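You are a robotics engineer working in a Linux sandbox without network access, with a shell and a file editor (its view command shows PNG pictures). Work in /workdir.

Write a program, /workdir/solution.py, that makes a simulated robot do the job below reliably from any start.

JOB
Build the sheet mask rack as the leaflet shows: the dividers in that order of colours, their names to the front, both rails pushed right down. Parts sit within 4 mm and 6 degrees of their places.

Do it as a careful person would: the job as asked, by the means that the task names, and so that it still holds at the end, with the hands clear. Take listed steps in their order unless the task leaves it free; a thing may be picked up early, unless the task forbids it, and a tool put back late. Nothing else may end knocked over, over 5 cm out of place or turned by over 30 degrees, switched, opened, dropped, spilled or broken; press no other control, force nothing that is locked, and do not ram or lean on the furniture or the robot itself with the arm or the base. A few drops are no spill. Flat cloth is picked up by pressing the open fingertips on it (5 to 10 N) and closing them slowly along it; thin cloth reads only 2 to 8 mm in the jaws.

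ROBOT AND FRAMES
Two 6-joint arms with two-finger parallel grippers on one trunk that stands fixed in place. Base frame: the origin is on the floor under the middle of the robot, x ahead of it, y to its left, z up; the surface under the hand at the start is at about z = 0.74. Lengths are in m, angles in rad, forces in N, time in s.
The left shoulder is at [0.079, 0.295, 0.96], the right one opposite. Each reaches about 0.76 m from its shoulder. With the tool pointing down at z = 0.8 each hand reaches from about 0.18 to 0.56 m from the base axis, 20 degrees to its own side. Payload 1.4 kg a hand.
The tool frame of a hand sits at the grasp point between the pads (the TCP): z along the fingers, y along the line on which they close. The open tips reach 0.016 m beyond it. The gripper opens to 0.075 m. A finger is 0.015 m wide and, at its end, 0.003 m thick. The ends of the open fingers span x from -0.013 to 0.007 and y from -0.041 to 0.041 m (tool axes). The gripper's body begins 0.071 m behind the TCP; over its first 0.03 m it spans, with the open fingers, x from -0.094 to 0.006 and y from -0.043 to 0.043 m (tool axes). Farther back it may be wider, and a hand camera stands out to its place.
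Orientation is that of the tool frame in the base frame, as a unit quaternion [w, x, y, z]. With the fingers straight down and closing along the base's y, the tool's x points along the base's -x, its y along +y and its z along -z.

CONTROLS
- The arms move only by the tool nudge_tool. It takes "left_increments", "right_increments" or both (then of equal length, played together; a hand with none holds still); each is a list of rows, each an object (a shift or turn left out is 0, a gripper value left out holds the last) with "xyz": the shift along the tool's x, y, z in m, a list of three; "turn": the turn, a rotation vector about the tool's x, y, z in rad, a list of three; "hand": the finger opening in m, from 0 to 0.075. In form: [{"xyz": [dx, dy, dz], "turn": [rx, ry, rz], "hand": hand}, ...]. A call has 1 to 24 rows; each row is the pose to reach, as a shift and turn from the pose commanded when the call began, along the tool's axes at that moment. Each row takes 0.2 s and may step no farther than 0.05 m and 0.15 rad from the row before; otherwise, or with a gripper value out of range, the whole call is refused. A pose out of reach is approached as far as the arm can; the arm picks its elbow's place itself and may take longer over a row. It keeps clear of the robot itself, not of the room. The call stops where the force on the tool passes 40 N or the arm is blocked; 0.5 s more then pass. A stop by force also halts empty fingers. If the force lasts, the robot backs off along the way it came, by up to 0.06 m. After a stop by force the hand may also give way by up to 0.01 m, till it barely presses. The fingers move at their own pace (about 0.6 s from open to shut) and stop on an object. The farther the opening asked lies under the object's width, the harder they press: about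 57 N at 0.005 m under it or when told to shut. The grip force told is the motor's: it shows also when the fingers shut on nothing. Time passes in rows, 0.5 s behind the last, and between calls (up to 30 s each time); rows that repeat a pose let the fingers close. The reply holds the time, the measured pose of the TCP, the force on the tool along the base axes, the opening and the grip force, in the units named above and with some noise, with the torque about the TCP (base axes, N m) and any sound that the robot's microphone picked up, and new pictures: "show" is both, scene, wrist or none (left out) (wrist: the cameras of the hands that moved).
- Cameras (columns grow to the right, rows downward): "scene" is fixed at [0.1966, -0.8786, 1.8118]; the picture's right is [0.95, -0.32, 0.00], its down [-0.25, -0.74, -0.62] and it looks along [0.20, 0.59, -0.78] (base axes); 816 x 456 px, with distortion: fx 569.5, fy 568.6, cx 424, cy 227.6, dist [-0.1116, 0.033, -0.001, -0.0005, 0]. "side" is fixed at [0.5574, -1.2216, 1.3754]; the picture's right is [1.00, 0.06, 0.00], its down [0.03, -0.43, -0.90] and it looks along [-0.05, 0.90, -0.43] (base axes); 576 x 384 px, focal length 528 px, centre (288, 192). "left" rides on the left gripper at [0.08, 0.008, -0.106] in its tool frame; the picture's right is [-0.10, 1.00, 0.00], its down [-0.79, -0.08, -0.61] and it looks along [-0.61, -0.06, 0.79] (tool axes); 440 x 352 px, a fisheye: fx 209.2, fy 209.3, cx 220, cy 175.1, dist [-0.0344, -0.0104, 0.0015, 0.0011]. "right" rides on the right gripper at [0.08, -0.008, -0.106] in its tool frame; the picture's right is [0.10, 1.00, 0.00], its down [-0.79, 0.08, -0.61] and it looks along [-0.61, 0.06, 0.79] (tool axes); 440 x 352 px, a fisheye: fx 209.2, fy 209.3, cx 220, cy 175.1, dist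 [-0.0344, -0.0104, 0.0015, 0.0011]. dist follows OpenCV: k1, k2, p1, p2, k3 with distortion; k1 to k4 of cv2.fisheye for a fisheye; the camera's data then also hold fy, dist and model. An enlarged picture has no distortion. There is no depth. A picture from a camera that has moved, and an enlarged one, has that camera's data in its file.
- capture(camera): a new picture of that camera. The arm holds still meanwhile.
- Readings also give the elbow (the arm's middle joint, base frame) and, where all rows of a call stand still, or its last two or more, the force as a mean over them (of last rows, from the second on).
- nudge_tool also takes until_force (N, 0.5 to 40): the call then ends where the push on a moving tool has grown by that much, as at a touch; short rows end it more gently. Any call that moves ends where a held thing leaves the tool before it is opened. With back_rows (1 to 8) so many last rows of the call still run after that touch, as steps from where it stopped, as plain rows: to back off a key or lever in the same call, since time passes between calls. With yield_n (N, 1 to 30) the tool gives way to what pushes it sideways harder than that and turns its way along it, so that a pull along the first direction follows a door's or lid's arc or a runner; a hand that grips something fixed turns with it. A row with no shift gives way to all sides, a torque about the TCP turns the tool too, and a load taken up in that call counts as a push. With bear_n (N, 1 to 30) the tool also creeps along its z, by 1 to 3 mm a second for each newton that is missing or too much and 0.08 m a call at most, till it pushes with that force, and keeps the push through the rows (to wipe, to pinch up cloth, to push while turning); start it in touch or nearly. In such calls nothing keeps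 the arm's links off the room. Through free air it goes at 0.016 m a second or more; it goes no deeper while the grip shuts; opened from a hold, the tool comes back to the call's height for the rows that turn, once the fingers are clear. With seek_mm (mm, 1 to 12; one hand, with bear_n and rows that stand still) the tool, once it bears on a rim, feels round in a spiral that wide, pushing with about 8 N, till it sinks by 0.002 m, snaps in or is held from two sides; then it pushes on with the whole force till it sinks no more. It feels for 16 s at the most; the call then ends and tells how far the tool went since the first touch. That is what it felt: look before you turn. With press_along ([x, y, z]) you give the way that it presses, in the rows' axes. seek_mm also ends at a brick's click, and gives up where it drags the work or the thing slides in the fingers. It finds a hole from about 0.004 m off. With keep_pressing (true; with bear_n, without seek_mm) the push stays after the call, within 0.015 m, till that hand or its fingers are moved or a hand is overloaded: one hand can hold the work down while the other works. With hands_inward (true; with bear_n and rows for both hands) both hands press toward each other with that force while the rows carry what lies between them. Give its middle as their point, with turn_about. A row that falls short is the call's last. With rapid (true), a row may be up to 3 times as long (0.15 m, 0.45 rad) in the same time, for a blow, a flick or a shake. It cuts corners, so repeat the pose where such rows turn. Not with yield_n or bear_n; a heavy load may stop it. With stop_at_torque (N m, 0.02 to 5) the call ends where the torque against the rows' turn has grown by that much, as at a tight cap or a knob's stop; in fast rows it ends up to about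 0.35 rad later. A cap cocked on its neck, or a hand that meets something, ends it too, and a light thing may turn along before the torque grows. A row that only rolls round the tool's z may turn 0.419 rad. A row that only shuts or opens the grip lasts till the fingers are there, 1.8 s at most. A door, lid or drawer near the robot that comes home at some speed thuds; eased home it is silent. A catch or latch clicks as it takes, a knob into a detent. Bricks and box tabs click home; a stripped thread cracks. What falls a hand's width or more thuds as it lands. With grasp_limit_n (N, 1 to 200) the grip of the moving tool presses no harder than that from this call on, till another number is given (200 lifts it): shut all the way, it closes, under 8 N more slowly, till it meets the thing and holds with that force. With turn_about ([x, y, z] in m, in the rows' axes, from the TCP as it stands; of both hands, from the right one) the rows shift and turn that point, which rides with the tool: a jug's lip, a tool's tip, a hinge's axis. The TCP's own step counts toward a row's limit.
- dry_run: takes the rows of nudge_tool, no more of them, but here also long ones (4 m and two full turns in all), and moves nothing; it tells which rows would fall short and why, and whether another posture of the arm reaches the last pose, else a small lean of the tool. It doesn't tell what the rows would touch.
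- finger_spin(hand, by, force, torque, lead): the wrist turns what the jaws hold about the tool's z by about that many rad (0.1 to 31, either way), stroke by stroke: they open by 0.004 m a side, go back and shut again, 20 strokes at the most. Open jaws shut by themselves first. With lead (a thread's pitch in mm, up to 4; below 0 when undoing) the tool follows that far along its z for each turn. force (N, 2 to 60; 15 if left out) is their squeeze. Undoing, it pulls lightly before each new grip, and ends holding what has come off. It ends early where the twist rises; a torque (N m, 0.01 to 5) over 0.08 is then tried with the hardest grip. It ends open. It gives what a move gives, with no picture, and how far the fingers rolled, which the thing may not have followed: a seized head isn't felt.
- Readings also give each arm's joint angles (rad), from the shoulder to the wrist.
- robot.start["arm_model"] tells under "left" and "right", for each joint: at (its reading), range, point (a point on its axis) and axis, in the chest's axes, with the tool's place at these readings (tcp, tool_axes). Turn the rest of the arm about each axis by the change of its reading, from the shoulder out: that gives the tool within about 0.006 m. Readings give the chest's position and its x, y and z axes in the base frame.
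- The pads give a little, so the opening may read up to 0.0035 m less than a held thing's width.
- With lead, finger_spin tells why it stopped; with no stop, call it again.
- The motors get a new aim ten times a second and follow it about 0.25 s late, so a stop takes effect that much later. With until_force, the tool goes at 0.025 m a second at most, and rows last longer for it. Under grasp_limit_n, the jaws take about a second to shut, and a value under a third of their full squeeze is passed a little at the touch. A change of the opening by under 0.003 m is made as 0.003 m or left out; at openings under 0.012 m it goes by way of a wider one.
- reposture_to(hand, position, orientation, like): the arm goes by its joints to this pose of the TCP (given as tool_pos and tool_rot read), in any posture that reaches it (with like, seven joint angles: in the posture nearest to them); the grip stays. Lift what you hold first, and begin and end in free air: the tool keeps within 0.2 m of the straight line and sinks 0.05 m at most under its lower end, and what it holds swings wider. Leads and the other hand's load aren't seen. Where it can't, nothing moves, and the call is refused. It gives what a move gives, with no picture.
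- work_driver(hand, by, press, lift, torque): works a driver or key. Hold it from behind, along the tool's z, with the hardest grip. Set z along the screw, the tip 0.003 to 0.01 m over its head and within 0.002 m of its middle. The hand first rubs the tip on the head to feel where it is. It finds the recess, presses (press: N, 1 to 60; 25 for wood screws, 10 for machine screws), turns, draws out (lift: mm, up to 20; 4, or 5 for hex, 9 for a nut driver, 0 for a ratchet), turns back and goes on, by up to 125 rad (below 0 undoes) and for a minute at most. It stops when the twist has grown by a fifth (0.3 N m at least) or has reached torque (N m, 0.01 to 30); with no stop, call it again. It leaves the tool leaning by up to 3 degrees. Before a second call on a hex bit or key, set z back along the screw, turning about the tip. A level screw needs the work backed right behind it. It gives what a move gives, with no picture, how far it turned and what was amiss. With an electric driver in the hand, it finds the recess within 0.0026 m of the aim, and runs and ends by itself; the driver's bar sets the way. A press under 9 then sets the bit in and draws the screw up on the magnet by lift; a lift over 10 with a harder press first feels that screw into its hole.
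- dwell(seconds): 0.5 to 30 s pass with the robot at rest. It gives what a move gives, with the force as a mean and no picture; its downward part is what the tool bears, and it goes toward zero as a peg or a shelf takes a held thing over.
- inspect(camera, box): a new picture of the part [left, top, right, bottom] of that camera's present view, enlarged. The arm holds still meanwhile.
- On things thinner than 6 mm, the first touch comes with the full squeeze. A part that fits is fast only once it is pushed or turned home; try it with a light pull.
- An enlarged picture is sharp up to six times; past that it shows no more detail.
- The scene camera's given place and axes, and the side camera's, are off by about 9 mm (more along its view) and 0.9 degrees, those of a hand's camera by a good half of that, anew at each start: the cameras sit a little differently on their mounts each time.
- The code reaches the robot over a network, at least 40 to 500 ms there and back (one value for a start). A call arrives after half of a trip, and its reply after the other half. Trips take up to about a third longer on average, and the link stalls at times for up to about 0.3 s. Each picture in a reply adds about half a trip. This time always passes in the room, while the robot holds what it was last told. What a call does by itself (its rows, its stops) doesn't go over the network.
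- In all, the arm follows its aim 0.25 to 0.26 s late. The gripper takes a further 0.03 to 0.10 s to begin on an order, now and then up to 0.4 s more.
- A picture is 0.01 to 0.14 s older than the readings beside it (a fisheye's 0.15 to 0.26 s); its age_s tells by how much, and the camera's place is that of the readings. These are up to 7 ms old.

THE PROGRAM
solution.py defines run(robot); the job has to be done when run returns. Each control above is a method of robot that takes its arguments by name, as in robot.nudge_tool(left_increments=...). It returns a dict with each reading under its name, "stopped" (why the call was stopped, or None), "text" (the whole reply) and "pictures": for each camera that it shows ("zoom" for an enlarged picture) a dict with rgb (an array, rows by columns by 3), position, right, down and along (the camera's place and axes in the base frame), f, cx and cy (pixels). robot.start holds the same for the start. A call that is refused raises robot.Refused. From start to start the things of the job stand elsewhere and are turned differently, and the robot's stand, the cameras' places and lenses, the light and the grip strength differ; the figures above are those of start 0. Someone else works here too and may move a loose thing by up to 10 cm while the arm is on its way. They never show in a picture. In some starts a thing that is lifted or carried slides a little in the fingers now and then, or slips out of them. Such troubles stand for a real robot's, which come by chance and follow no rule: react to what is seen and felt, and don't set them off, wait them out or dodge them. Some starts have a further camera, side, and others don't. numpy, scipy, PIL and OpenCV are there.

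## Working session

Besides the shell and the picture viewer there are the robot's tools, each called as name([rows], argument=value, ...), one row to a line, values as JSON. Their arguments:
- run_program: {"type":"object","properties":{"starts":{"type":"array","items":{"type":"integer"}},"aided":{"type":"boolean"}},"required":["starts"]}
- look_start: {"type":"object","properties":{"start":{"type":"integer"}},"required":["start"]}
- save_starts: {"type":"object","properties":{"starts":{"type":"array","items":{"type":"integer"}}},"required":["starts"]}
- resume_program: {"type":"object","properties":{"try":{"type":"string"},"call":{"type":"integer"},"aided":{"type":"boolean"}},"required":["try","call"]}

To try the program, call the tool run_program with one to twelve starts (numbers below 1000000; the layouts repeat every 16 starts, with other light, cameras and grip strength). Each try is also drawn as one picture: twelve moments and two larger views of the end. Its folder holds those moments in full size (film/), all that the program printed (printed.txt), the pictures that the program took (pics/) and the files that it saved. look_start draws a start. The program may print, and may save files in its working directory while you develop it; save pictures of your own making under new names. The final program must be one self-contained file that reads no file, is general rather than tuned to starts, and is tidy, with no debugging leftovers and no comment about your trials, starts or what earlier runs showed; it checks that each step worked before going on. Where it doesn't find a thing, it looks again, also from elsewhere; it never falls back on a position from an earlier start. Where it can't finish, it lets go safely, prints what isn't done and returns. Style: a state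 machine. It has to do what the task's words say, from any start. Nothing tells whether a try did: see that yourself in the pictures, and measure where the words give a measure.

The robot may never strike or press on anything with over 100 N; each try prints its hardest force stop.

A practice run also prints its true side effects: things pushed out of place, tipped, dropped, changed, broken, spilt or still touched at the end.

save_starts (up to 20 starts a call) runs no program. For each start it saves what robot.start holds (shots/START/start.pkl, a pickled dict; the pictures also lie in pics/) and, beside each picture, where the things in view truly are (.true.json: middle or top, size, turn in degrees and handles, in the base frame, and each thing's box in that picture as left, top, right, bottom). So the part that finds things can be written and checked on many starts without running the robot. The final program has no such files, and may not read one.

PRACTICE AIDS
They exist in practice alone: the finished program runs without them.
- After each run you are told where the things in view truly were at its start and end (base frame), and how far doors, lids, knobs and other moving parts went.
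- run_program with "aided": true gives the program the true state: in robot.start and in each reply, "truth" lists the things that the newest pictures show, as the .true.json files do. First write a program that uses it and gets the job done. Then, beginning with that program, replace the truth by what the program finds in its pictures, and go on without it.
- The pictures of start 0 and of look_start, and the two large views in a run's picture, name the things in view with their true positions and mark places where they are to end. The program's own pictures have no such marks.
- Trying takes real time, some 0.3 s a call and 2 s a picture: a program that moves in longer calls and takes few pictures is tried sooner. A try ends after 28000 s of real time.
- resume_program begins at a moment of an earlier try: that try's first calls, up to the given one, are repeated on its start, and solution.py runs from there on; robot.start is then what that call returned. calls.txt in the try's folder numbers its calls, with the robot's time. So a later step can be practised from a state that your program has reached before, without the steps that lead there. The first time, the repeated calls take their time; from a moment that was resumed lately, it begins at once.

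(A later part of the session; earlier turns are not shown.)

```bash
cd /workdir && cat src/d_arm.py src/e_cell.py
```

```text
# -------------------------------------------------------------------------------------- arms

class Setback(Exception):
    """A step did not work out; the part at hand is begun anew."""


class Kinematics:
    """Closed-form kinematics of one arm, for stacks of poses and of joint angles."""

    def __init__(self, start, side):
        model, used = start["arm_model"][side], [0, 1, 3, 4, 5, 6]
        chest = from_axes(start["chest position"], *start["chest axes"])
        self.zero, self.limits = np.array(model["at"])[used], np.array(model["range"])[used]
        self.points = transform(chest, np.array(model["point"])[used])
        self.axes = unit(np.array(model["axis"])[used] @ chest[:3, :3].T)
        self.tool = chest @ from_axes(model["tcp"], *model["tool_axes"])
        (tool,), (points,), (axes,) = self.forward(np.array([[0, 0, np.pi / 2, 0, np.pi / 2, 0]]))
        upper, fore = points[2] - points[1], points[3] - points[2]
        wrist = np.r_[points[4, :2], points[5, 2]]
        self.column = points[0, :2]
        self.shoulder = np.array([points[1, 0] - points[0, 0], points[1, 2]])
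        self.lengths = np.hypot(*upper[::2]), np.hypot(*fore[::2]), wrist[0] - points[3, 0]
        self.slopes = np.arctan2(upper[2], upper[0]), np.arctan2(fore[2], fore[0])
        self.signs = np.sign([axes[0, 2], axes[4, 2], axes[5, 0]])
        self.wrist = transform(invert(tool), wrist)

    def forward(self, joints):
        """The tool's poses, and a point on each joint's axis with that axis."""
        pose, points, axes = np.tile(np.eye(4), (len(joints), 1, 1)), [], []
        for angles, point, axis in zip((joints - self.zero).T, self.points, self.axes):
            points.append(transform(pose, point))
            axes.append(pose[:, :3, :3] @ axis)
            joint = np.tile(np.eye(4), (len(joints), 1, 1))
            joint[:, :3, :3] = Rotation.from_rotvec(angles[:, None] * axis).as_matrix()
            joint[:, :3, 3] = point - joint[:, :3, :3] @ point
            pose = pose @ joint
        return pose @ self.tool, np.stack(points, 1), np.stack(axes, 1)

    def inverse(self, poses):
        """Joint angles, and the reach that is left (below zero where a pose is out of reach)."""
        upper, fore, link = self.lengths
        wrist = transform(poses, self.wrist)
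        dx, dy = (wrist[:, :2] - self.column).T
        swing = np.arctan2(dy, dx)
        cos, sin = np.cos(swing), np.sin(swing)
        x, z = poses[:, :3, 0], poses[:, :3, 2]
        pitch = np.arctan2(z[:, 2], z[:, 0] * cos + z[:, 1] * sin)
        pitch -= 2 * np.pi * (pitch > np.pi / 2)
        out = np.hypot(dx, dy) - link * np.cos(pitch) - self.shoulder[0]
        up = wrist[:, 2] - link * np.sin(pitch) - self.shoulder[1]
        span = np.hypot(out, up)
        bend = np.arccos(np.clip((span ** 2 - upper ** 2 - fore ** 2) / (2 * upper * fore), -1, 1))
        lift = self.slopes[0] - np.arctan2(up, out) - np.arctan2(fore * np.sin(bend), upper + fore * np.cos(bend))
        elbow = bend - self.slopes[0] + self.slopes[1]
        sway = np.arcsin(np.clip(z[:, 1] * cos - z[:, 0] * sin, -1, 1))
        level = np.c_[np.sin(pitch) * cos, np.sin(pitch) * sin, -np.cos(pitch)]
        roll = np.arctan2((np.cross(level, x) * z).sum(1), (level * x).sum(1))
        joints = np.c_[self.signs[0] * swing, lift, np.pi / 2 + elbow, -pitch - lift - elbow,
                       np.pi / 2 + self.signs[1] * sway, self.signs[2] * roll]
        room = np.minimum(joints - self.limits[:, 0], self.limits[:, 1] - joints).min(1)
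        return joints, np.minimum(upper + fore - span, 0.25 * (room - 0.03))


class Arm:
    """One arm with its hand in the model. Poses are true ones: the readings' error is learnt."""

    # Offsets of the joints, their sag, and the model's place against the robot's frame.
    ERROR_SIZES = np.r_[np.array([1.5, 2, 2, 2, 2, 2, 0, 2, 2, 8, 4, 0]) * DEG, spread([10, 10, 4], [0.4, 0.4, 2.5])]
    LOOK_NOISE = spread(2, 0.5)

    def __init__(self, robot, side):
        self.robot, self.side = robot, side
        self.sign = 1 if side == "left" else -1
        self.kinematics = Kinematics(robot.start, side)
        self.hand = Body(side + " hand", PalmShape())
        self.fingers = [Body(side + " finger", FingerShape(s), parent=self.hand) for s in (-1, 1)]
        self.load, self.calibrated = None, False
        self.lessons, self.last_look = [], None
        self.weights, self.cover = np.zeros(len(self.ERROR_SIZES)), np.eye(len(self.ERROR_SIZES))
        self.take_readings(robot.start)
        self.lens = robot.start["pictures"][side]
        mount = from_axes(*(self.lens[key] for key in ("position", "right", "down", "along")))
        self.camera = Body(side + " camera", parent=self.hand, local=invert(self.read) @ mount)

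    @property
    def pose(self):
        return self.hand.local

    @contextmanager
    def imagined_at(self, pose):
        before, self.hand.local = self.pose, pose
        try:
            yield
        finally:
            self.hand.local = before

    def take_readings(self, reply):
        w, *xyz = reply[self.side + "_tool_rot"]
        self.read = frame(reply[self.side + "_tool_pos"], Rotation.from_quat([*xyz, w]).as_rotvec())
        self.width, self.force = reply[self.side + "_grip_width"], np.array(reply[self.side + "_force"])
        self.hand.local = self.offset(self.read[None], self.error(self.read[None]))[0]
        for finger in self.fingers:
            finger.local = frame(EY * finger.shape.side * self.width / 2)

    @staticmethod
    def offset(poses, errors):
        result = poses.copy()
        result[:, :3, 3] += errors[:, :3]
        result[:, :3, :3] = Rotation.from_rotvec(errors[:, 3:]).as_matrix() @ poses[:, :3, :3]
        return result

    def error_terms(self, poses):
        _, points, axes = self.kinematics.forward(self.kinematics.inverse(poses)[0])
        tip, mass = poses[:, None, :3, 3], transform(poses, [-0.044, 0, -0.12])[:, None]
        joints = np.concatenate([np.cross(axes, tip - points), axes], 2)
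        sag = joints * (np.cross(mass - points, -EZ) * axes).sum(2)[..., None]
        place = np.tile(np.eye(6), (len(poses), 1, 1))
        place[:, 3:, :3] = np.cross(np.eye(3), tip - [0.45, -0.1, TABLE])
        return np.swapaxes(np.concatenate([joints, sag, place], 1), 1, 2) * self.ERROR_SIZES

    def nearness(self, poses):
        """From 1 at the pose of the last look to 0 far from it."""
        if self.last_look is None:
            return np.zeros(len(poses))
        gap = poses[:, :3] - self.last_look[0][:3]
        return np.exp(-(gap[:, :, 3] ** 2).sum(1) / 0.15 ** 2 - (gap[:, :, :3] ** 2).sum((1, 2)) / 0.7 ** 2)

    def error(self, poses):
        rest = 0 if self.last_look is None else self.nearness(poses)[:, None] * self.last_look[1]
        return self.error_terms(poses) @ self.weights + rest

    def doubt(self):
        return self.doubt_at(self.read)

    def doubt_at(self, pose):
        """How far the hand may be from where the model has it."""
        terms = self.error_terms(pose[None])[0]
        variance = np.diag(terms @ self.cover @ terms.T) + 2 * self.LOOK_NOISE ** 2
        size = np.sqrt(variance.reshape(2, 3).mean(1)).repeat(3)
        return np.maximum(size * np.sqrt(1 - self.nearness(pose[None])[0]), spread(1.5, 0.4))

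    def learn(self):
        """Takes the hand's pose in the model, as a look has just found it, for the true one."""
        error = np.r_[self.pose[:3, 3] - self.read[:3, 3],
                      Rotation.from_matrix(self.pose[:3, :3] @ self.read[:3, :3].T).as_rotvec()]
        terms = self.error_terms(self.read[None])[0]
        if self.nearness(self.read[None])[0] > 0.9:
            self.lessons.pop()
        self.lessons.append(np.c_[terms, error] / self.LOOK_NOISE[:, None])
        table = np.vstack(self.lessons[-25:])
        self.cover = np.linalg.inv(table[:, :-1].T @ table[:, :-1] + np.eye(len(self.weights)))
        self.weights = self.cover @ table[:, :-1].T @ table[:, -1]
        self.last_look = self.read, error - terms @ self.weights

    def as_read(self, poses):
        """What the readings will say when the hand truly is at these poses."""
        read = poses = np.array(poses)
        for _ in range(3):
            read = self.offset(poses, -self.error(read))
        return read

    def solve(self, poses):
        return self.kinematics.inverse(self.as_read(poses))

    def poses_at(self, joints):
        read = self.kinematics.forward(joints)[0]
        return self.offset(read, self.error(read))

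    def rods(self, poses):
        """Ends and radii of the forearm and of the wrist's motors."""
        _, points, axes = self.kinematics.forward(self.kinematics.inverse(poses)[0])
        wrist = transform(poses, self.kinematics.wrist)
        return [(points[:, 2], points[:, 3], 0.038),
                (points[:, 3] - 0.015 * axes[:, 3], points[:, 3] + 0.015 * axes[:, 3], 0.038),
                (wrist - 0.012 * axes[:, 4], wrist + 0.064 * axes[:, 4], 0.036)]

    def run(self, rows, **options):
        reply = self.robot.nudge_tool(**{self.side + "_increments": rows}, **options)
        self.take_readings(reply)
        return reply

    def move(self, *poses, pace=25 * MM, rest=1, **options):
        """Goes through the poses in straight lines. Returns why it was stopped, if it was."""
        path = [self.read]
        for goal in self.as_read(poses):
            origin = path[-1]
            step = difference(origin, goal)
            count = max(1, int(np.ceil(max(np.linalg.norm(step[:3]) / pace, np.linalg.norm(step[3:]) / 0.11) - 0.05)))
            path += [moved(origin, step * (k + 1) / count) for k in range(count)]
        path = path[1:] + path[-1:] * rest
        for first in range(0, len(path), 20):
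            steps = [difference(self.read, pose) for pose in path[first:first + 20]]
            if np.linalg.norm(steps[0][:3]) > 0.048 or np.linalg.norm(steps[0][3:]) > 0.145:
                return "fell behind"
            reply = self.run([{"xyz": step[:3].tolist(), "turn": step[3:].tolist()} for step in steps], **options)
            if reply["stopped"]:
                return reply["stopped"]
        return None

    def home_in(self, goal, tolerance):
        """Moves to the goal, and again as long as the joints' friction leaves the hand short of it."""
        for _ in range(2):
            stopped = self.move(goal, pace=12 * MM, rest=4)
            if stopped or (np.abs(difference(goal, self.pose)) < tolerance).all():
                return stopped
        return None

    def grip(self, opening):
        if abs(opening - self.width) > 1.5 * MM:
            self.run([{"hand": float(opening)}] * 3)

    def take(self, part):
        """Shuts the fingers on the part, which lines up with the pads."""
        self.grip(0)
        if not self.feels(part):
            return False
        local = invert(self.pose) @ part.pose
        normal, left = EY * np.sign(local[1, 0]), unit(local[:3, 1] * [1, 0, 1])
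        part.parent, self.load = self.hand, part
        part.local = from_axes(local[:3, 3] * [1, 0, 1], normal, left, np.cross(normal, left))
        return True

    def feels(self, part):
        return -2.6 * MM < self.width - 2 * part.shape.high[0] < 1.5 * MM


# ---------------------------------------------------------------------------- the table's model

# The leaflet's plates from the back to the front: colour, shoulder height and place of the tab.
PLATES = (("white", 135, None), ("olive", 97, -34.5), ("cucumber", 97, 0), ("blueberry", 97, 34.5),
          ("pomegranate", 85, -34.5), ("honey", 85, 0), ("aloe", 85, 34.5))
GROOVE_FLOOR = 7 * MM
RAIL_SEAT = GROOVE_FLOOR + 51 * MM
RAIL_DROP = 6 * MM
RAIL_IN_TRAY = frame([-92 * MM, 0, TRAY_FLOOR])


class Part(Body):
    """A plate or a rail, with its place on the base."""

    def __init__(self, name, shape, colour, seat):
        super().__init__(name, shape, colour)
        self.seat = seat
        self.is_rail = colour == "wood"
        self.known = False
        # Finger openings to come at it and to leave it, and where it waits above it.
        self.wide, self.narrow = 2 * shape.high[0] + np.array([22, 3 if self.is_rail else 5]) * MM
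        self.waiting = np.array([0, np.sign(seat[1, 3]) * 25, 35] if self.is_rail else [-25, 0, 45]) * MM

    @property
    def rest_pose(self):
        """Plates sway freely in their slots, so they count as upright."""
        standing = isinstance(self.parent.shape, (BaseShape, TrayShape))
        return upright(self.pose) if standing else self.pose

    def slack(self):
        """How freely it may lie where it is."""
        if isinstance(self.parent.shape, PalmShape):
            return spread([0.7, 2, 2], [1.5, 0.6, 0.6])
        if isinstance(self.parent.shape, BaseShape):
            return spread([0.3, 1, 1], [0.7, 1.5, 0.3])
        return spread([2, 2, 0], [0, 0, 1]) if self.is_rail else spread([0.4, 1.5, 0], [0, 2, 0.4])


class Cell:
    """What is where, and the looking that keeps it so."""

    def __init__(self, robot):
        self.robot = robot
        self.arms = {side: Arm(robot, side) for side in ("right", "left")}
        self.base = Body("base", BaseShape(), "wood", local=frame([0.43, -0.13, TABLE]))
        self.trays = {side: Body(side + " tray", TrayShape(), "grey", local=frame([0.42, y, TABLE]))
                      for side, y in (("right", -0.40), ("left", 0.16))}
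        self.stands = []
        self.plates = [Part("back plate" if tab is None else colour + " divider", plate_shape(shoulder, tab), colour,
                            frame([x * MM, 0, GROOVE_FLOOR])) for x, (colour, shoulder, tab) in zip(GROOVES, PLATES)]
        self.rails = {side: Part(side + " rail", rail_shape(), "wood", frame([0, y * MM, RAIL_SEAT], EZ * np.pi / 2))
                      for side, y in (("left", 66.5), ("right", -66.5))}
        self.parts = self.plates + list(self.rails.values())

    def other(self, arm):
        return self.arms["left" if arm.side == "right" else "right"]

    def bodies(self):
        hands = [body for arm in self.arms.values() for body in (arm.hand, *arm.fingers)]
        return hands + self.stands + [part for part in self.parts if part.known]

    def riders(self, stand):
        return [part for part in self.parts if part.known and part.parent is stand]

    def view(self, arm, points=None):
        """A new picture from the arm's camera, enlarged round the points if there are any."""
        if points is None:
            return View(self.robot.capture(camera=arm.side)["pictures"][arm.side], arm.camera)
        pixels = np.clip(View(arm.lens, arm.camera).project(points), [85, 35], [355, 270])
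        half = np.clip(np.ptp(pixels, axis=0).max() / 2 + 9, 36, 120)
        middle = np.clip((pixels.min(0) + pixels.max(0)) / 2, [80 + half, 30 + half], [360 - half, 300 - half])
        box = np.r_[middle - half, middle + half].round().astype(int).tolist()
        return View(self.robot.inspect(camera=arm.side, box=box)["pictures"]["zoom"], arm.camera)

    def calibrate(self, arm):
        """Finds the camera's true place on the hand from the open fingers in its picture."""
        mount = arm.camera.local
        view = self.view(arm, lattice([7], [-55, 55], [-30, 22]) * MM @ arm.pose[:3, :3].T + arm.pose[:3, 3])
        trials = []
        for depth in (-5 * MM, 0, 5 * MM):
            arm.camera.local = mount @ frame(EZ * depth)
            for size in (4, 2):
                fit([view], [], arm.fingers, {arm.camera: spread(size, 0)})
            trials.append((support([view], [], arm.fingers)[1], arm.camera.local))
        share, best = max(trials, key=lambda trial: trial[0])
        arm.calibrated = share > 0.7
        arm.camera.local = best if arm.calibrated else mount
        return arm.calibrated

    def best_of(self, body, poses, arm, view, targets, slack):
        """Fits the body from each of the poses and keeps the best. Returns that fit's support."""
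        hand, trials = arm.pose, []
        for pose in poses:
            arm.hand.local = hand
            body.local = pose if body.parent is None else invert(body.parent.pose) @ pose
            fit([view], self.bodies(), targets, {arm.hand: arm.doubt(), body: slack})
            seen, share = support([view], self.bodies(), targets)
            trials.append((share * min(seen / 40, 1), body.local, arm.pose))
        share, body.local, arm.hand.local = max(trials, key=lambda trial: trial[0])
        return share

    def locate(self, arm, stand, pinned=False):
        """Searches the table round the stand's last place for it. Pinned, it places the hand instead.

        A find counts only if the whole stand is in the picture; less is kept as a hint.
        """
        before, hand = stand.local, arm.pose
        height, pitch = (BASE_TOP, 28 * MM) if stand is self.base else (12 * MM, 45 * MM)
        stand.local = frame(before[:3, 3])
        turns = np.arange(-45, 46, 3) * DEG
        poses = sweep(self.view(arm), stand, self.bodies(), shifted(stand.local, EZ * height), (0.18, 0.16), turns)
        view = self.view(arm, transform(poses[0], stand.shape.surface * [1.4, 1.15, 1]))
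        poses += [poses[0] @ frame(EX * x) for x in (-pitch, pitch)]
        slack = spread([6, 6, 0], [0, 0, 2])
        self.best_of(stand, poses, arm, view, [stand], slack)
        share = self.best_of(stand, [stand.local], arm, view, [stand], slack)
        whole = view.contains(view.project(transform(stand.pose, stand.shape.surface))).mean() > 0.93
        if pinned:
            drift = stand.local @ invert(before)
        else:
            turn = Rotation.from_matrix(arm.pose[:3, :3] @ hand[:3, :3].T).as_rotvec()
            drift = frame(arm.pose[:3, 3] * [1, 1, 0], turn * EZ) @ frame(-hand[:3, 3] * [1, 1, 0])
        arm.hand.local, stand.local = invert(drift) @ arm.pose, invert(drift) @ stand.local
        if share < 0.75 or not whole:
            arm.hand.local = hand
            if share < 0.6:
                stand.local = before
            return False
        if stand not in self.stands:
            self.stands.append(stand)
        arm.learn()
        return True

    def take_stock(self, arm):
        """Finds out which of the missing plates stand in which slots of the arm's tray."""
        tray = self.trays[arm.side]
        view = self.view(arm, transform(tray.pose, lattice([-110, 115], [-100, 100], [0, 110]) * MM))
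        plates = [plate for plate in self.plates if not plate.known]
        slots = [x for x in SLOTS if all(abs(part.local[0, 3] - x * MM) > 0.02 for part in self.riders(tray))]
        scores, places = np.zeros((len(plates), len(slots))), {}
        for (i, plate), (j, x) in itertools.product(enumerate(plates), enumerate(slots)):
            plate.parent, plate.local = tray, frame([x * MM, 0, TRAY_FLOOR])
            if self.colour_share([view], plate, 68 * MM) > 0.25:
                fit([view], self.bodies(), [plate], {plate: spread([1, 3, 1], [0, 2, 0.5])})
                scores[i, j] = self.colour_share([view], plate, 68 * MM) * support([view], self.bodies(), [plate])[1]
                places[i, j] = frame([x * MM, plate.local[1, 3], TRAY_FLOOR])
        for i, j in zip(*linear_sum_assignment(scores, maximize=True)):
            if scores[i, j] > 0.25:
                plates[i].local, plates[i].known = places[i, j], True
        rail = self.rails[arm.side]
        if not rail.known:
            rail.parent, rail.local, rail.known = tray, RAIL_IN_TRAY, True
        fit([view], self.bodies(), self.riders(tray), {part: part.slack() for part in self.riders(tray)})
        self.settle([arm], [view], tray)
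        for part in self.riders(tray):
            part.known = support([view], self.bodies(), [part])[1] > 0.55

    def colour_share(self, views, part, above=0.0):
        """How much of the part's face, above a height and where it is in sight, has its colour."""
        values = [0.0]
        for view in views:
            side = np.sign(transform(invert(part.pose), view.camera.pose[:3, 3])[0]) * part.shape.high[0]
            points = transform(part.pose, part.shape.face[part.shape.face[:, 2] > above] + EX * side)
            pixels = view.project(points)
            pixels = pixels[view.contains(pixels) & ~view.hidden(points, self.bodies(), part)]
            if len(pixels):
                values += list(likeness(view.sample(pixels[None]), part.colour)[0])
        return float(np.mean(values))

    def settle(self, arms, views, stand):
        """The fine fit of hands, stand, its parts and what the hands hold, all at once."""
        parts = self.riders(stand) + [arm.load for arm in self.arms.values() if arm.load]
        free = {arm.hand: spread(2, 0.5) for arm in arms}
        free.update({part: part.slack() for part in parts})
        fit(views, self.bodies(), [stand] + parts, free, rough=False)

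    def look(self, arms, stand, focus):
        """Brings the hands and the stand up to date. Returns the views, or None if they don't fit."""
        views = [self.view(arm, focus) for arm in arms]
        targets, before = [stand] + self.riders(stand), stand.local
        hands = [arm.pose for arm in arms]
        for arm, view in zip(arms, views):
            free = {arm.hand: arm.doubt(), stand: spread([3, 3, 0], [0, 0, 1]) * (view is views[0])}
            fit([view], self.bodies(), targets, free)
        for arm in self.arms.values():
            if arm.load:
                fit(views, self.bodies(), [arm.load], {arm.load: arm.load.slack() * [1, 3, 3, 2, 1, 1]})
        self.settle(arms, views, stand)
        if not all(self.borne_out(view, stand) for view in views):
            stand.local = before
            for arm, hand in zip(arms, hands):
                arm.hand.local = hand
            return None
        for arm in arms:
            arm.learn()
        return views

    def look_at_load(self, holder):
        """Finds what one hand holds with the other hand's camera."""
        part, watcher = holder.load, self.other(holder)
        view = self.view(watcher, transform(part.pose, part.shape.surface * 1.2))
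        free = {holder.hand: np.hypot(holder.doubt(), watcher.doubt()), part: part.slack()}
        fit([view], self.bodies(), [part], free)
        return support([view], self.bodies(), [part])[1] > 0.6

    def borne_out(self, view, stand):
        targets = [stand] + self.riders(stand)
        seen, share = support([view], self.bodies(), targets)
        if stand is self.base:
            pose = stand.local
            for x in (-28, 28):
                stand.local = pose @ frame(EX * x * MM)
                share *= support([view], self.bodies(), targets)[1] < share + 0.03
            stand.local = pose
        return seen > 40 and share > 0.65
```

```bash
cd /workdir && cat src/f_planner.py src/g_job.py
```

```text
# ---------------------------------------------------------------------------------- planning

PLATFORM = ([-300, -600, 0], [150, 600, 925])
FAR = 50 * MM
HAND_CORNERS = np.array([(0, 0, 50), (100, 0, -120), (-96, 0, -64)]) * MM


def clearance(cell, arm, poses, opening=None, loaded=True, ignore=(), table=True):
    """For each pose of the hand, the gap between the arm with its load and all else, up to FAR."""
    poses, gaps = np.array(poses), []
    width = arm.width if opening is None else opening
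    movers = [(arm.hand.shape, np.eye(4))] + [(f.shape, frame(EY * f.shape.side * width / 2)) for f in arm.fingers]
    if arm.load and loaded:
        movers.append((arm.load.shape, arm.load.local))
    others = [body for body in cell.bodies() if not body.rides_on(arm.hand) and body not in ignore]
    cloud = np.vstack([transform(body.rest_pose, body.shape.surface) for body in others])
    solids = [body for body in others if not isinstance(body.shape, Board)]
    other = cell.other(arm)
    rods = [] if other.hand in ignore else [(a[0], b[0], radius) for a, b, radius in other.rods(other.pose[None])]

    def room(points):
        """The distance from points to the table, the robot's platform and the other arm."""
        fixed = [points[..., 2] - TABLE, box_distance(points, *PLATFORM)] if table else []
        return np.minimum.reduce(fixed + [rod_distance(points, *rod) for rod in rods])

    for shape, local in movers:
        placed = poses @ local
        inner = transform(invert(placed), cloud)
        near = ((inner > shape.low - FAR) & (inner < shape.high + FAR)).all(-1)
        distances = np.full(near.shape, FAR)
        distances[near] = shape.distance(inner[near])
        points = transform(placed, shape.surface[::3] if isinstance(shape, Board) else shape.surface)
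        gaps += [distances.min(1), room(points).min(1)]
        for body in solids:
            inner = transform(invert(body.pose), points)
            near = ((inner > body.shape.low - FAR) & (inner < body.shape.high + FAR)).all(-1)
            distances = np.full(near.shape, FAR)
            distances[near] = body.shape.distance(inner[near])
            gaps.append(distances.min(1))
    for a, b, radius in arm.rods(poses):
        gaps.append(rod_distance(cloud[::2], a[:, None], b[:, None], radius).min(1))
        gaps.append(room(np.linspace(a, b, 4)).min(0) - radius)
    return np.minimum.reduce(gaps)


def swing(arm, a, b, spacing=18 * MM):
    """The poses from a to b when all joints turn evenly."""
    (start, end), _ = arm.solve([a, b])
    probe = transform(arm.kinematics.forward(np.linspace(start, end, 9))[0], HAND_CORNERS)
    length = np.linalg.norm(np.diff(probe, axis=0), axis=2).max(1).sum()
    return np.concatenate([arm.poses_at(np.linspace(start, end, int(length / spacing) + 2))[1:-1], [b]])


def detours(cell, arm, pose, count):
    """A few free poses round about this one, well spread."""
    inward = unit(np.r_[arm.kinematics.column - pose[:2, 3], 0])
    ways = [EZ, inward, unit(np.cross(pose[:3, 1], EZ))]
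    shifts = lattice([0, 0.04, 0.08, 0.13, 0.19], [0, 0.05, 0.11], [-0.17, -0.08, 0, 0.08, 0.17]) @ ways
    shifts = np.vstack([shifts[1:], -0.05 * pose[:3, 2], -0.1 * pose[:3, 2]])
    poses = np.array([shifted(pose, shift) for shift in shifts])
    poses = poses[arm.solve(poses)[1] > 8 * MM]
    if not len(poses):
        return []
    places = poses[:, :3, 3] - pose[:3, 3]
    merits = clearance(cell, arm, poses) - 0.15 * np.linalg.norm(places * [1, 1, 0.4], axis=1)
    chosen = []
    for _ in range(min(count, len(poses))):
        chosen.append(merits.argmax())
        merits -= 0.06 * np.exp(-(np.linalg.norm(places - places[chosen[-1]], axis=1) / 0.06) ** 2)
    return list(poses[chosen])


def stand_off(cell, arm, grasp):
    """A pose near the grasp that is safe even before the hand has had a look."""
    poses = [grasp @ frame(EZ * -back * MM) for back in (60, 80, 100)] + detours(cell, arm, grasp @ BACK_OFF, 3)
    gaps, reach = clearance(cell, arm, poses), arm.solve(poses)[1]
    return poses[np.argmax(np.minimum(gaps, 10 * MM + 4 * arm.doubt_at(grasp)[0]) - (reach < 8 * MM))]


def route(cell, arm, goal):
    """A way to the goal that keeps well clear of everything, by a lazy search over detours."""
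    least_gap = min(2 * MM, clearance(cell, arm, [arm.pose, goal]).min() - 0.5 * MM)
    least_reach = min(2 * MM, arm.solve([arm.pose])[1][0] - 1 * MM)

    def price(poses):
        gaps = clearance(cell, arm, poses)
        if (gaps < least_gap).any() or (arm.solve(poses)[1] < least_reach).any():
            return np.inf
        return len(poses) + 3 + (30 * (1 - gaps / FAR) ** 3).sum()

    direct = swing(arm, arm.pose, goal)
    if price(direct) < 2 * len(direct) + 3:
        return direct
    nodes = [arm.pose, goal]
    for pose, count in ((arm.pose, 6), (goal, 6), (direct[len(direct) // 2], 4)):
        nodes += detours(cell, arm, pose, count)
    corners = transform(np.array(nodes), HAND_CORNERS)
    steps = np.linalg.norm(corners[:, None] - corners, axis=3).max(2) / (18 * MM) + 3
    costs, ways = steps * (1 - np.eye(len(nodes))), {}
    while True:
        total, before = dijkstra(costs, indices=0, return_predecessors=True)
        if total[1] == np.inf:
            return None
        legs = [(before[1], 1)]
        while legs[0][0]:
            legs.insert(0, (before[legs[0][0]], legs[0][0]))
        if all(leg in ways for leg in legs):
            return np.concatenate([ways[leg] for leg in legs])
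        for a, b in legs:
            if (a, b) not in ways:
                ways[a, b] = swing(arm, nodes[a], nodes[b])
                costs[a, b] = price(ways[a, b])


def overview(arm, place):
    """The pose within reach from which the camera best looks down on this place of the table."""
    shifts = lattice(np.arange(-0.2, 0.11, 0.02), np.arange(-0.3, 0.31, 0.03), [-0.02, 0])
    poses = np.array([tool_pose(np.r_[place[0] - 0.025, place[1], 0.98] + shift, np.pi, 0) for shift in shifts])
    able = (arm.solve(poses)[1] > 10 * MM) & (poses[:, 0, 3] > 0.26)
    return poses[np.argmin(np.linalg.norm(shifts * [1, 0.5, 2], axis=1) + ~able)]


def vantage(cell, arm, points, normal):
    """Poses from which the arm's camera sees the points on a face at a slant, the best first."""
    middle, mount = points.mean(0), invert(arm.camera.local)
    bearing = np.arctan2(normal[1], normal[0])
    poses, merits = [], []
    for turn, rise, distance, roll in lattice(range(-75, 76, 15), (28, 40, 52, 64), (0.25, 0.3, 0.36, 0.45), range(0, 360, 30)):
        eye = frame(middle, EZ * (bearing + turn * DEG)) @ frame(turn=-EY * rise * DEG) @ frame(EX * distance)
        poses.append(eye @ from_axes([0, 0, 0], EY, -EZ, -EX) @ frame(turn=EZ * roll * DEG) @ frame(turn=-EX * 22 * DEG) @ mount)
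        merits.append(-((abs(turn) - 20) / 45) ** 2 - ((rise - 36) / 25) ** 2 - 4 * distance)
    poses, merits = np.array(poses), np.array(merits)
    joints, reach = arm.solve(poses)
    merits -= 0.15 * np.abs(joints - arm.solve([arm.pose])[0]).max(1)
    order = [i for i in np.argsort(-merits) if reach[i] > 20 * MM][:150]
    if not order:
        return []
    clear = [i for i, gap in zip(order, clearance(cell, arm, poses[order])) if gap > 35 * MM][:25]
    others = [body for body in cell.bodies() if not body.rides_on(arm.hand)]
    for i in clear:
        eye = (poses[i] @ arm.camera.local)[:3, 3]
        merits[i] -= 4 * np.mean(np.any([body.blocks(eye, points, 0.0) for body in others], axis=0))
    return [poses[i] for i in sorted(clear, key=lambda i: -merits[i])]


def grips_for(part):
    """Places of the hand in the part's frame, and how good a hold each gives."""
    if part.is_rail:
        gaps = GROOVES[1:] + 14
        places = np.vstack([lattice(np.add.outer(gaps, range(-3, 4)).ravel(), [20], [-90, 90]),
                            lattice(gaps, [-40, -20, 0], [-90, 90])])
        poses = np.array([tool_pose([0, y * MM, 14.5 * MM], heading * DEG, lean * DEG) @ frame(EZ * -16 * MM)
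                          for y, lean, heading in places])
        return poses, -0.5 * (places[:, 0] / 70) ** 2
    places = lattice(range(-45, 46, 15), np.arange(46, 125, 10), range(-75, 31, 15), [-90, 90])
    poses = np.array([tool_pose([0, y * MM, z * MM], heading * DEG, lean * DEG) for y, z, lean, heading in places])
    slide = np.arange(0, 60) * MM
    pad = transform(poses, [0, 0, 8 * MM])[:, None]
    hold = np.minimum(*((part.shape.face_distance(pad + slide[:, None] * way) < -3 * MM).cumprod(1).sum(1)
                        for way in (EZ, -poses[:, None, :3, 2])))
    palm = transform(invert(poses), part.shape.surface)
    free = PalmShape().distance(palm).min(1) > 10 * MM
    merits = np.minimum(hold, 42) / 25 - (places[:, 0] / 70) ** 2 - 0.5 * ((places[:, 2] + 25) / 50) ** 2
    keep = free & (hold >= 18)
    return poses[keep], merits[keep]


BACK_OFF = frame(EZ * -45 * MM)
ENOUGH_REACH = 12 * MM
HANDS_APART = 25 * MM


def reach_at(arm, poses):
    """The reach that is left at each grasp, just above it, and backed off from it."""
    return np.minimum.reduce([arm.solve(p)[1] for p in (poses, shifted(poses, EZ * 30 * MM), poses @ BACK_OFF)])


def rate(cell, arm, part, poses, opening, leeway=0.0):
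    """How well the hand can take or leave the part at each pose; minus infinity where it can't."""
    reach = reach_at(arm, poses)
    merits = np.full(len(poses), -np.inf)
    able = reach > ENOUGH_REACH - 2.5 * leeway
    if able.any():
        other = cell.other(arm)
        ignore = [part, other.hand, *other.fingers]
        gap = np.minimum(*(clearance(cell, arm, poses[able] @ step, opening, False, ignore) for step in (np.eye(4), BACK_OFF)))
        merits[able] = np.where(gap > 1 * MM - leeway, 0, -np.inf) - 1.5 * (1 - np.minimum(gap / (9 * MM), 1)) ** 2 \
            - 1.5 * (1 - np.minimum(reach[able] / (50 * MM), 1)) ** 2
    return merits


def best_few(merits, count):
    order = np.argsort(-merits)[:count]
    return order[merits[order] > -np.inf]


def hand_gaps(grips, others):
    """The gap between two hands on one part, for each pair of their grips."""
    shapes = [(PalmShape(), np.eye(4))] + [(FingerShape(s), frame(EY * s * 8 * MM)) for s in (-1, 1)]
    cloud = np.vstack([transform(local, shape.surface) for shape, local in shapes])

    def one_way(a, b):
        points = transform(invert(a)[:, None] @ b[None], cloud)
        return np.minimum.reduce([shape.distance(points - local[:3, 3]).min(-1) for shape, local in shapes[:2]])

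    return np.minimum(one_way(grips, others), one_way(others, grips).T)


MEETING_PLACES = lattice([0.33, 0.40, 0.47], [-0.08, 0, 0.08], [0.93, 0.99], [-20, 0, 20], [-40, -20, 0], range(-45, 46, 15))
MEETING_POSES = np.array([frame(place[:3], EZ * place[3] * DEG) @ frame(turn=EY * place[4] * DEG)
                          @ frame(turn=EX * place[5] * DEG) for place in MEETING_PLACES])


def meeting(cell, part, giver, grip, take):
    """A pose of the part in which both hands can hold it with these grips, if there is one."""
    taker = cell.other(giver)
    reach = np.minimum(reach_at(giver, MEETING_POSES @ grip), reach_at(taker, MEETING_POSES @ take))
    merits = np.minimum(reach, 60 * MM) / (15 * MM) - np.abs(MEETING_PLACES[:, 3:]).sum(1) / 60
    for pose in MEETING_POSES[best_few(np.where(reach > 18 * MM, merits, -np.inf), 12)]:
        gaps = []
        for arm, own, other in ((taker, take, grip), (giver, grip, take)):
            with cell.other(arm).imagined_at(pose @ other):
                gaps.append(clearance(cell, arm, [pose @ own, pose @ own @ BACK_OFF], part.wide, False, [part]))
        if np.min(gaps) > HANDS_APART:
            return pose
    return None


# ----------------------------------------------------------------------------------- the job

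WIDE_OPEN = 75 * MM
LEEWAY = 3 * MM


class Job:
    """The state machine: each state is a method that returns the next state."""

    def __init__(self, robot):
        self.cell = Cell(robot)
        self.part = self.arm = self.grasp = self.turn = None
        self.setbacks = Counter()

    def run(self):
        state = self.survey
        while state:
            try:
                state = state()
            except Setback as setback:
                print(f"{state.__name__}: {setback}")
                state = None

    # Moves and looks that several states share.

    def travel(self, arm, goal):
        other = self.cell.other(arm)
        poses = route(self.cell, arm, goal)
        if poses is None and not other.load:
            self.park(other)
            poses = route(self.cell, arm, goal)
        if poses is None:
            raise Setback(f"the {arm.side} arm has no free way")
        self.check(arm, arm.move(*poses))

    def park(self, arm):
        poses = route(self.cell, arm, tool_pose([0.31, arm.sign * 0.36, 0.98], np.pi, 0))
        if poses is not None:
            self.check(arm, arm.move(*poses))

    def make_room(self, arm, poses):
        """Sends the other arm away if it stands near these poses."""
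        other = self.cell.other(arm)
        ignore = [body for body in self.cell.bodies() if not body.rides_on(other.hand)]
        if clearance(self.cell, arm, poses, ignore=ignore, table=False).min() < 0.9 * FAR:
            self.park(other)

    @staticmethod
    def check(arm, stopped):
        if stopped:
            raise Setback(f"the {arm.side} arm was stopped: {stopped}")
        if arm.load and not arm.feels(arm.load):
            raise Setback(f"the {arm.load.name} has slipped out")

    def find(self, arm, stand, pinned=False):
        for shift in ((0, 0), (0, 0), (-0.07, 0.05), (0.07, -0.05), (0, 0.12), (0, -0.12), (0, 0)):
            self.travel(arm, overview(arm, stand.pose[:2, 3] + shift))
            if not arm.calibrated:
                self.cell.calibrate(arm)
            if self.cell.locate(arm, stand, pinned):
                return
        raise Setback(f"the {stand.name} is not to be seen")

    def look(self, arms, stand):
        focus = np.vstack([transform(body.pose, body.shape.surface) for body in (stand, self.part)])
        views = self.cell.look(arms, stand, focus)
        if views is None:
            raise Setback(f"the {stand.name} is not where it was")
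        return views

    def seats(self):
        """The poses in which the part at hand can be let go on the base."""
        seat = self.cell.base.pose @ self.part.seat
        if self.part.is_rail:
            return [seat @ frame(EZ * RAIL_DROP, EZ * turn) for turn in (0, np.pi)]
        return [seat]

    def rate_setting(self, arm, grips, leeway=0.0):
        part = self.part
        leeway += 2 * MM * part.is_rail
        return np.array([rate(self.cell, arm, part, seat @ grips, part.narrow, leeway) for seat in self.seats()])

    # The states.

    def survey(self):
        cell = self.cell
        for arm in cell.arms.values():
            arm.grip(WIDE_OPEN)
            self.find(arm, cell.base, pinned=cell.base in cell.stands)
            self.find(arm, cell.trays[arm.side])
            cell.take_stock(arm)
            self.park(arm)
        return self.next_part

    def next_part(self):
        waiting = [part for part in self.cell.parts if part.parent is not self.cell.base]
        if not waiting:
            return None
        self.part = waiting[0]
        if not self.part.known:
            raise Setback(f"{self.part.name} not found")
        return self.plan

    def plan(self):
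        """Chooses the hand and the grip for the pick, with the way to the base in mind."""
        cell, part = self.cell, self.part
        grips, holds = grips_for(part)
        setting = {arm: self.rate_setting(arm, grips).max(0) for arm in cell.arms.values()}
        options = []
        for arm in cell.arms.values():
            picking = holds + rate(cell, arm, part, part.rest_pose @ grips, part.wide)
            taking = holds + setting[cell.other(arm)]
            picks, takes = best_few(picking, 60), best_few(taking, 40)
            options += [(picking[i] + holds[i] + setting[arm][i], arm, i, None) for i in picks]
            if len(picks) and len(takes):
                apart = np.argwhere(hand_gaps(grips[picks], grips[takes]) > HANDS_APART + 10 * MM)
                options += [(picking[picks[i]] + taking[takes[j]] - 2, arm, picks[i], takes[j]) for i, j in apart]
        for i in best_few(np.array([option[0] for option in options]), 25):
            _, self.arm, pick, take = options[i]
            self.grasp = grips[pick]
            if take is None or meeting(cell, part, self.arm, self.grasp, grips[take]) is not None:
                return self.pick
        raise Setback("no plan")

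    def pick(self):
        arm, part = self.arm, self.part
        stand = part.parent
        self.make_room(arm, [part.rest_pose @ self.grasp])
        arm.grip(part.wide)
        self.travel(arm, stand_off(self.cell, arm, part.rest_pose @ self.grasp))
        self.look([arm], stand)
        self.travel(arm, part.rest_pose @ self.grasp @ BACK_OFF)
        self.look([arm], stand)
        part.local = invert(stand.pose) @ part.rest_pose
        self.check(arm, arm.move(part.pose @ self.grasp @ BACK_OFF, part.pose @ self.grasp, pace=12 * MM, rest=3))
        if part.is_rail:
            self.look([arm], stand)
            self.check(arm, arm.home_in(part.pose @ self.grasp, spread(0.7, 0.7)))
        if not arm.take(part):
            raise Setback(f"the fingers missed the {part.name}")
        self.check(arm, arm.move(shifted(arm.pose, EZ * 30 * MM), pace=8 * MM))
        return self.carry

    def carry(self):
        """Decides whether the hand that holds the part can set it."""
        grip = invert(self.part.local)[None]
        return self.approach if self.rate_setting(self.arm, grip, LEEWAY).max() > -np.inf else self.hand_over

    def hand_over(self):
        cell, part, giver = self.cell, self.part, self.arm
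        taker = cell.other(giver)
        grips, holds = grips_for(part)
        taking = holds + self.rate_setting(taker, grips).max(0)
        takes = grips[best_few(taking, 60)]
        for take in takes[hand_gaps(invert(part.local)[None], takes)[0] > HANDS_APART][:25]:
            place = meeting(cell, part, giver, invert(part.local), take)
            if place is not None:
                break
        else:
            raise Setback("the hands find no place to meet")
        self.travel(giver, place @ invert(part.local))
        taker.grip(part.wide)
        face = transform(part.pose, part.shape.face)
        self.travel(taker, vantage(cell, taker, face, -np.sign(part.pose[0, 0]) * part.pose[:3, 0])[0])
        self.sight_load(giver)
        self.travel(taker, part.pose @ take @ BACK_OFF)
        self.sight_load(giver)
        self.check(taker, taker.move(part.pose @ take @ BACK_OFF, part.pose @ take, pace=12 * MM))
        self.sight_load(giver)
        self.check(taker, taker.home_in(part.pose @ take, spread(1, 1)))
        if not taker.take(part):
            raise Setback(f"the fingers missed the {part.name}")
        giver.load, self.arm = None, taker
        giver.grip(part.wide)
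        self.check(giver, giver.move(giver.pose @ BACK_OFF, pace=12 * MM))
        return self.carry

    def sight_load(self, holder):
        if not self.cell.look_at_load(holder):
            raise Setback(f"the {self.part.name} is not seen in the hand")

    def approach(self):
        """Brings the part near its place and the other hand's camera to where it sees both."""
        cell, part, arm = self.cell, self.part, self.arm
        watcher, grip = cell.other(arm), invert(part.local)
        self.turn = int(self.rate_setting(arm, grip[None], LEEWAY).argmax())
        goal = self.seats()[self.turn] @ grip
        near = shifted(goal, cell.base.pose[:3, :3] @ part.waiting)
        self.make_room(arm, [goal, near])
        self.travel(arm, near)
        with arm.imagined_at(shifted(goal, EZ * 18 * MM)):
            poses = vantage(cell, watcher, transform(part.pose, part.shape.face), -cell.base.pose[:3, 0])
        self.travel(watcher, poses[0])
        return self.align

    def way_in(self):
        """The poses of the part from just above its place to pressed home, and the point that leads.

        A plate dips one corner into the groove, slides it to the groove's end and then levels out.
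        """
        seat, part = self.seats()[self.turn], self.part
        if part.is_rail:
            level = self.cell.base.pose @ frame(part.seat[:3, 3])
            sways = [transform(plate.local, EZ * 62 * MM)[0] - plate.seat[0, 3] for plate in self.cell.plates]
            sway, inward = (max(sways) + min(sways)) / 2 / MM, -np.sign(part.seat[1, 3])
            return [level @ frame(np.array([x, y * inward, z]) * MM) @ invert(level) @ seat for x, y, z in
                    ((sway, 1.2, 8.5), (sway, 1.5, 3), (sway + 2, 1.5, 2), (sway - 2, 1.5, 1), (0, 0.5, -1), (0, 0, -4))], np.eye(4)
        side = np.sign(transform(invert(part.local), [0, 0, -30 * MM])[1] + 1e-9)
        corner = frame(EY * side * part.shape.high[1])
        return [seat @ corner @ frame([0, side * y * MM, z * MM], -EX * side * tilt * DEG) @ invert(corner)
                for y, z, tilt in ((-2.5, 19, 3), (-2.5, 9.5, 3), (2, 9, 3), (1, 6, 0.5), (0, -4, 0))], corner

    def align(self):
        cell, part, arm = self.cell, self.part, self.arm
        for _ in range(6):
            self.look([cell.other(arm), arm], cell.base)
            (hover, *_), lead = self.way_in()
            if (np.abs(difference(hover @ lead, part.pose @ lead)) < spread([0.7, 1.3, 2], [1, 1.2, 0.6])).all():
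                break
            self.check(arm, arm.home_in(hover @ invert(part.local), spread(0.7, 0.5)))
        return self.insert

    def insert(self):
        cell, part, arm = self.cell, self.part, self.arm
        stopped = arm.move(*(self.way_in()[0][1:] @ invert(part.local)), pace=2.5 * MM, until_force=10)
        self.look([cell.other(arm), arm], cell.base)
        if part.pose[2, 3] - self.seats()[self.turn][2, 3] < 3 * MM:
            return self.release
        self.check(arm, arm.move(shifted(arm.pose, EZ * 8 * MM), self.way_in()[0][0] @ invert(part.local), pace=4 * MM))
        return self.align

    def release(self):
        cell, part, arm = self.cell, self.part, self.arm
        part.attach(cell.base)
        arm.load = None
        arm.grip(part.narrow)
        self.check(arm, arm.move(arm.pose @ BACK_OFF, pace=10 * MM))
        arm.grip(part.wide)
        self.look([cell.other(arm), arm], cell.base)
        return self.next_part


def run(robot):
    Job(robot).run()
```

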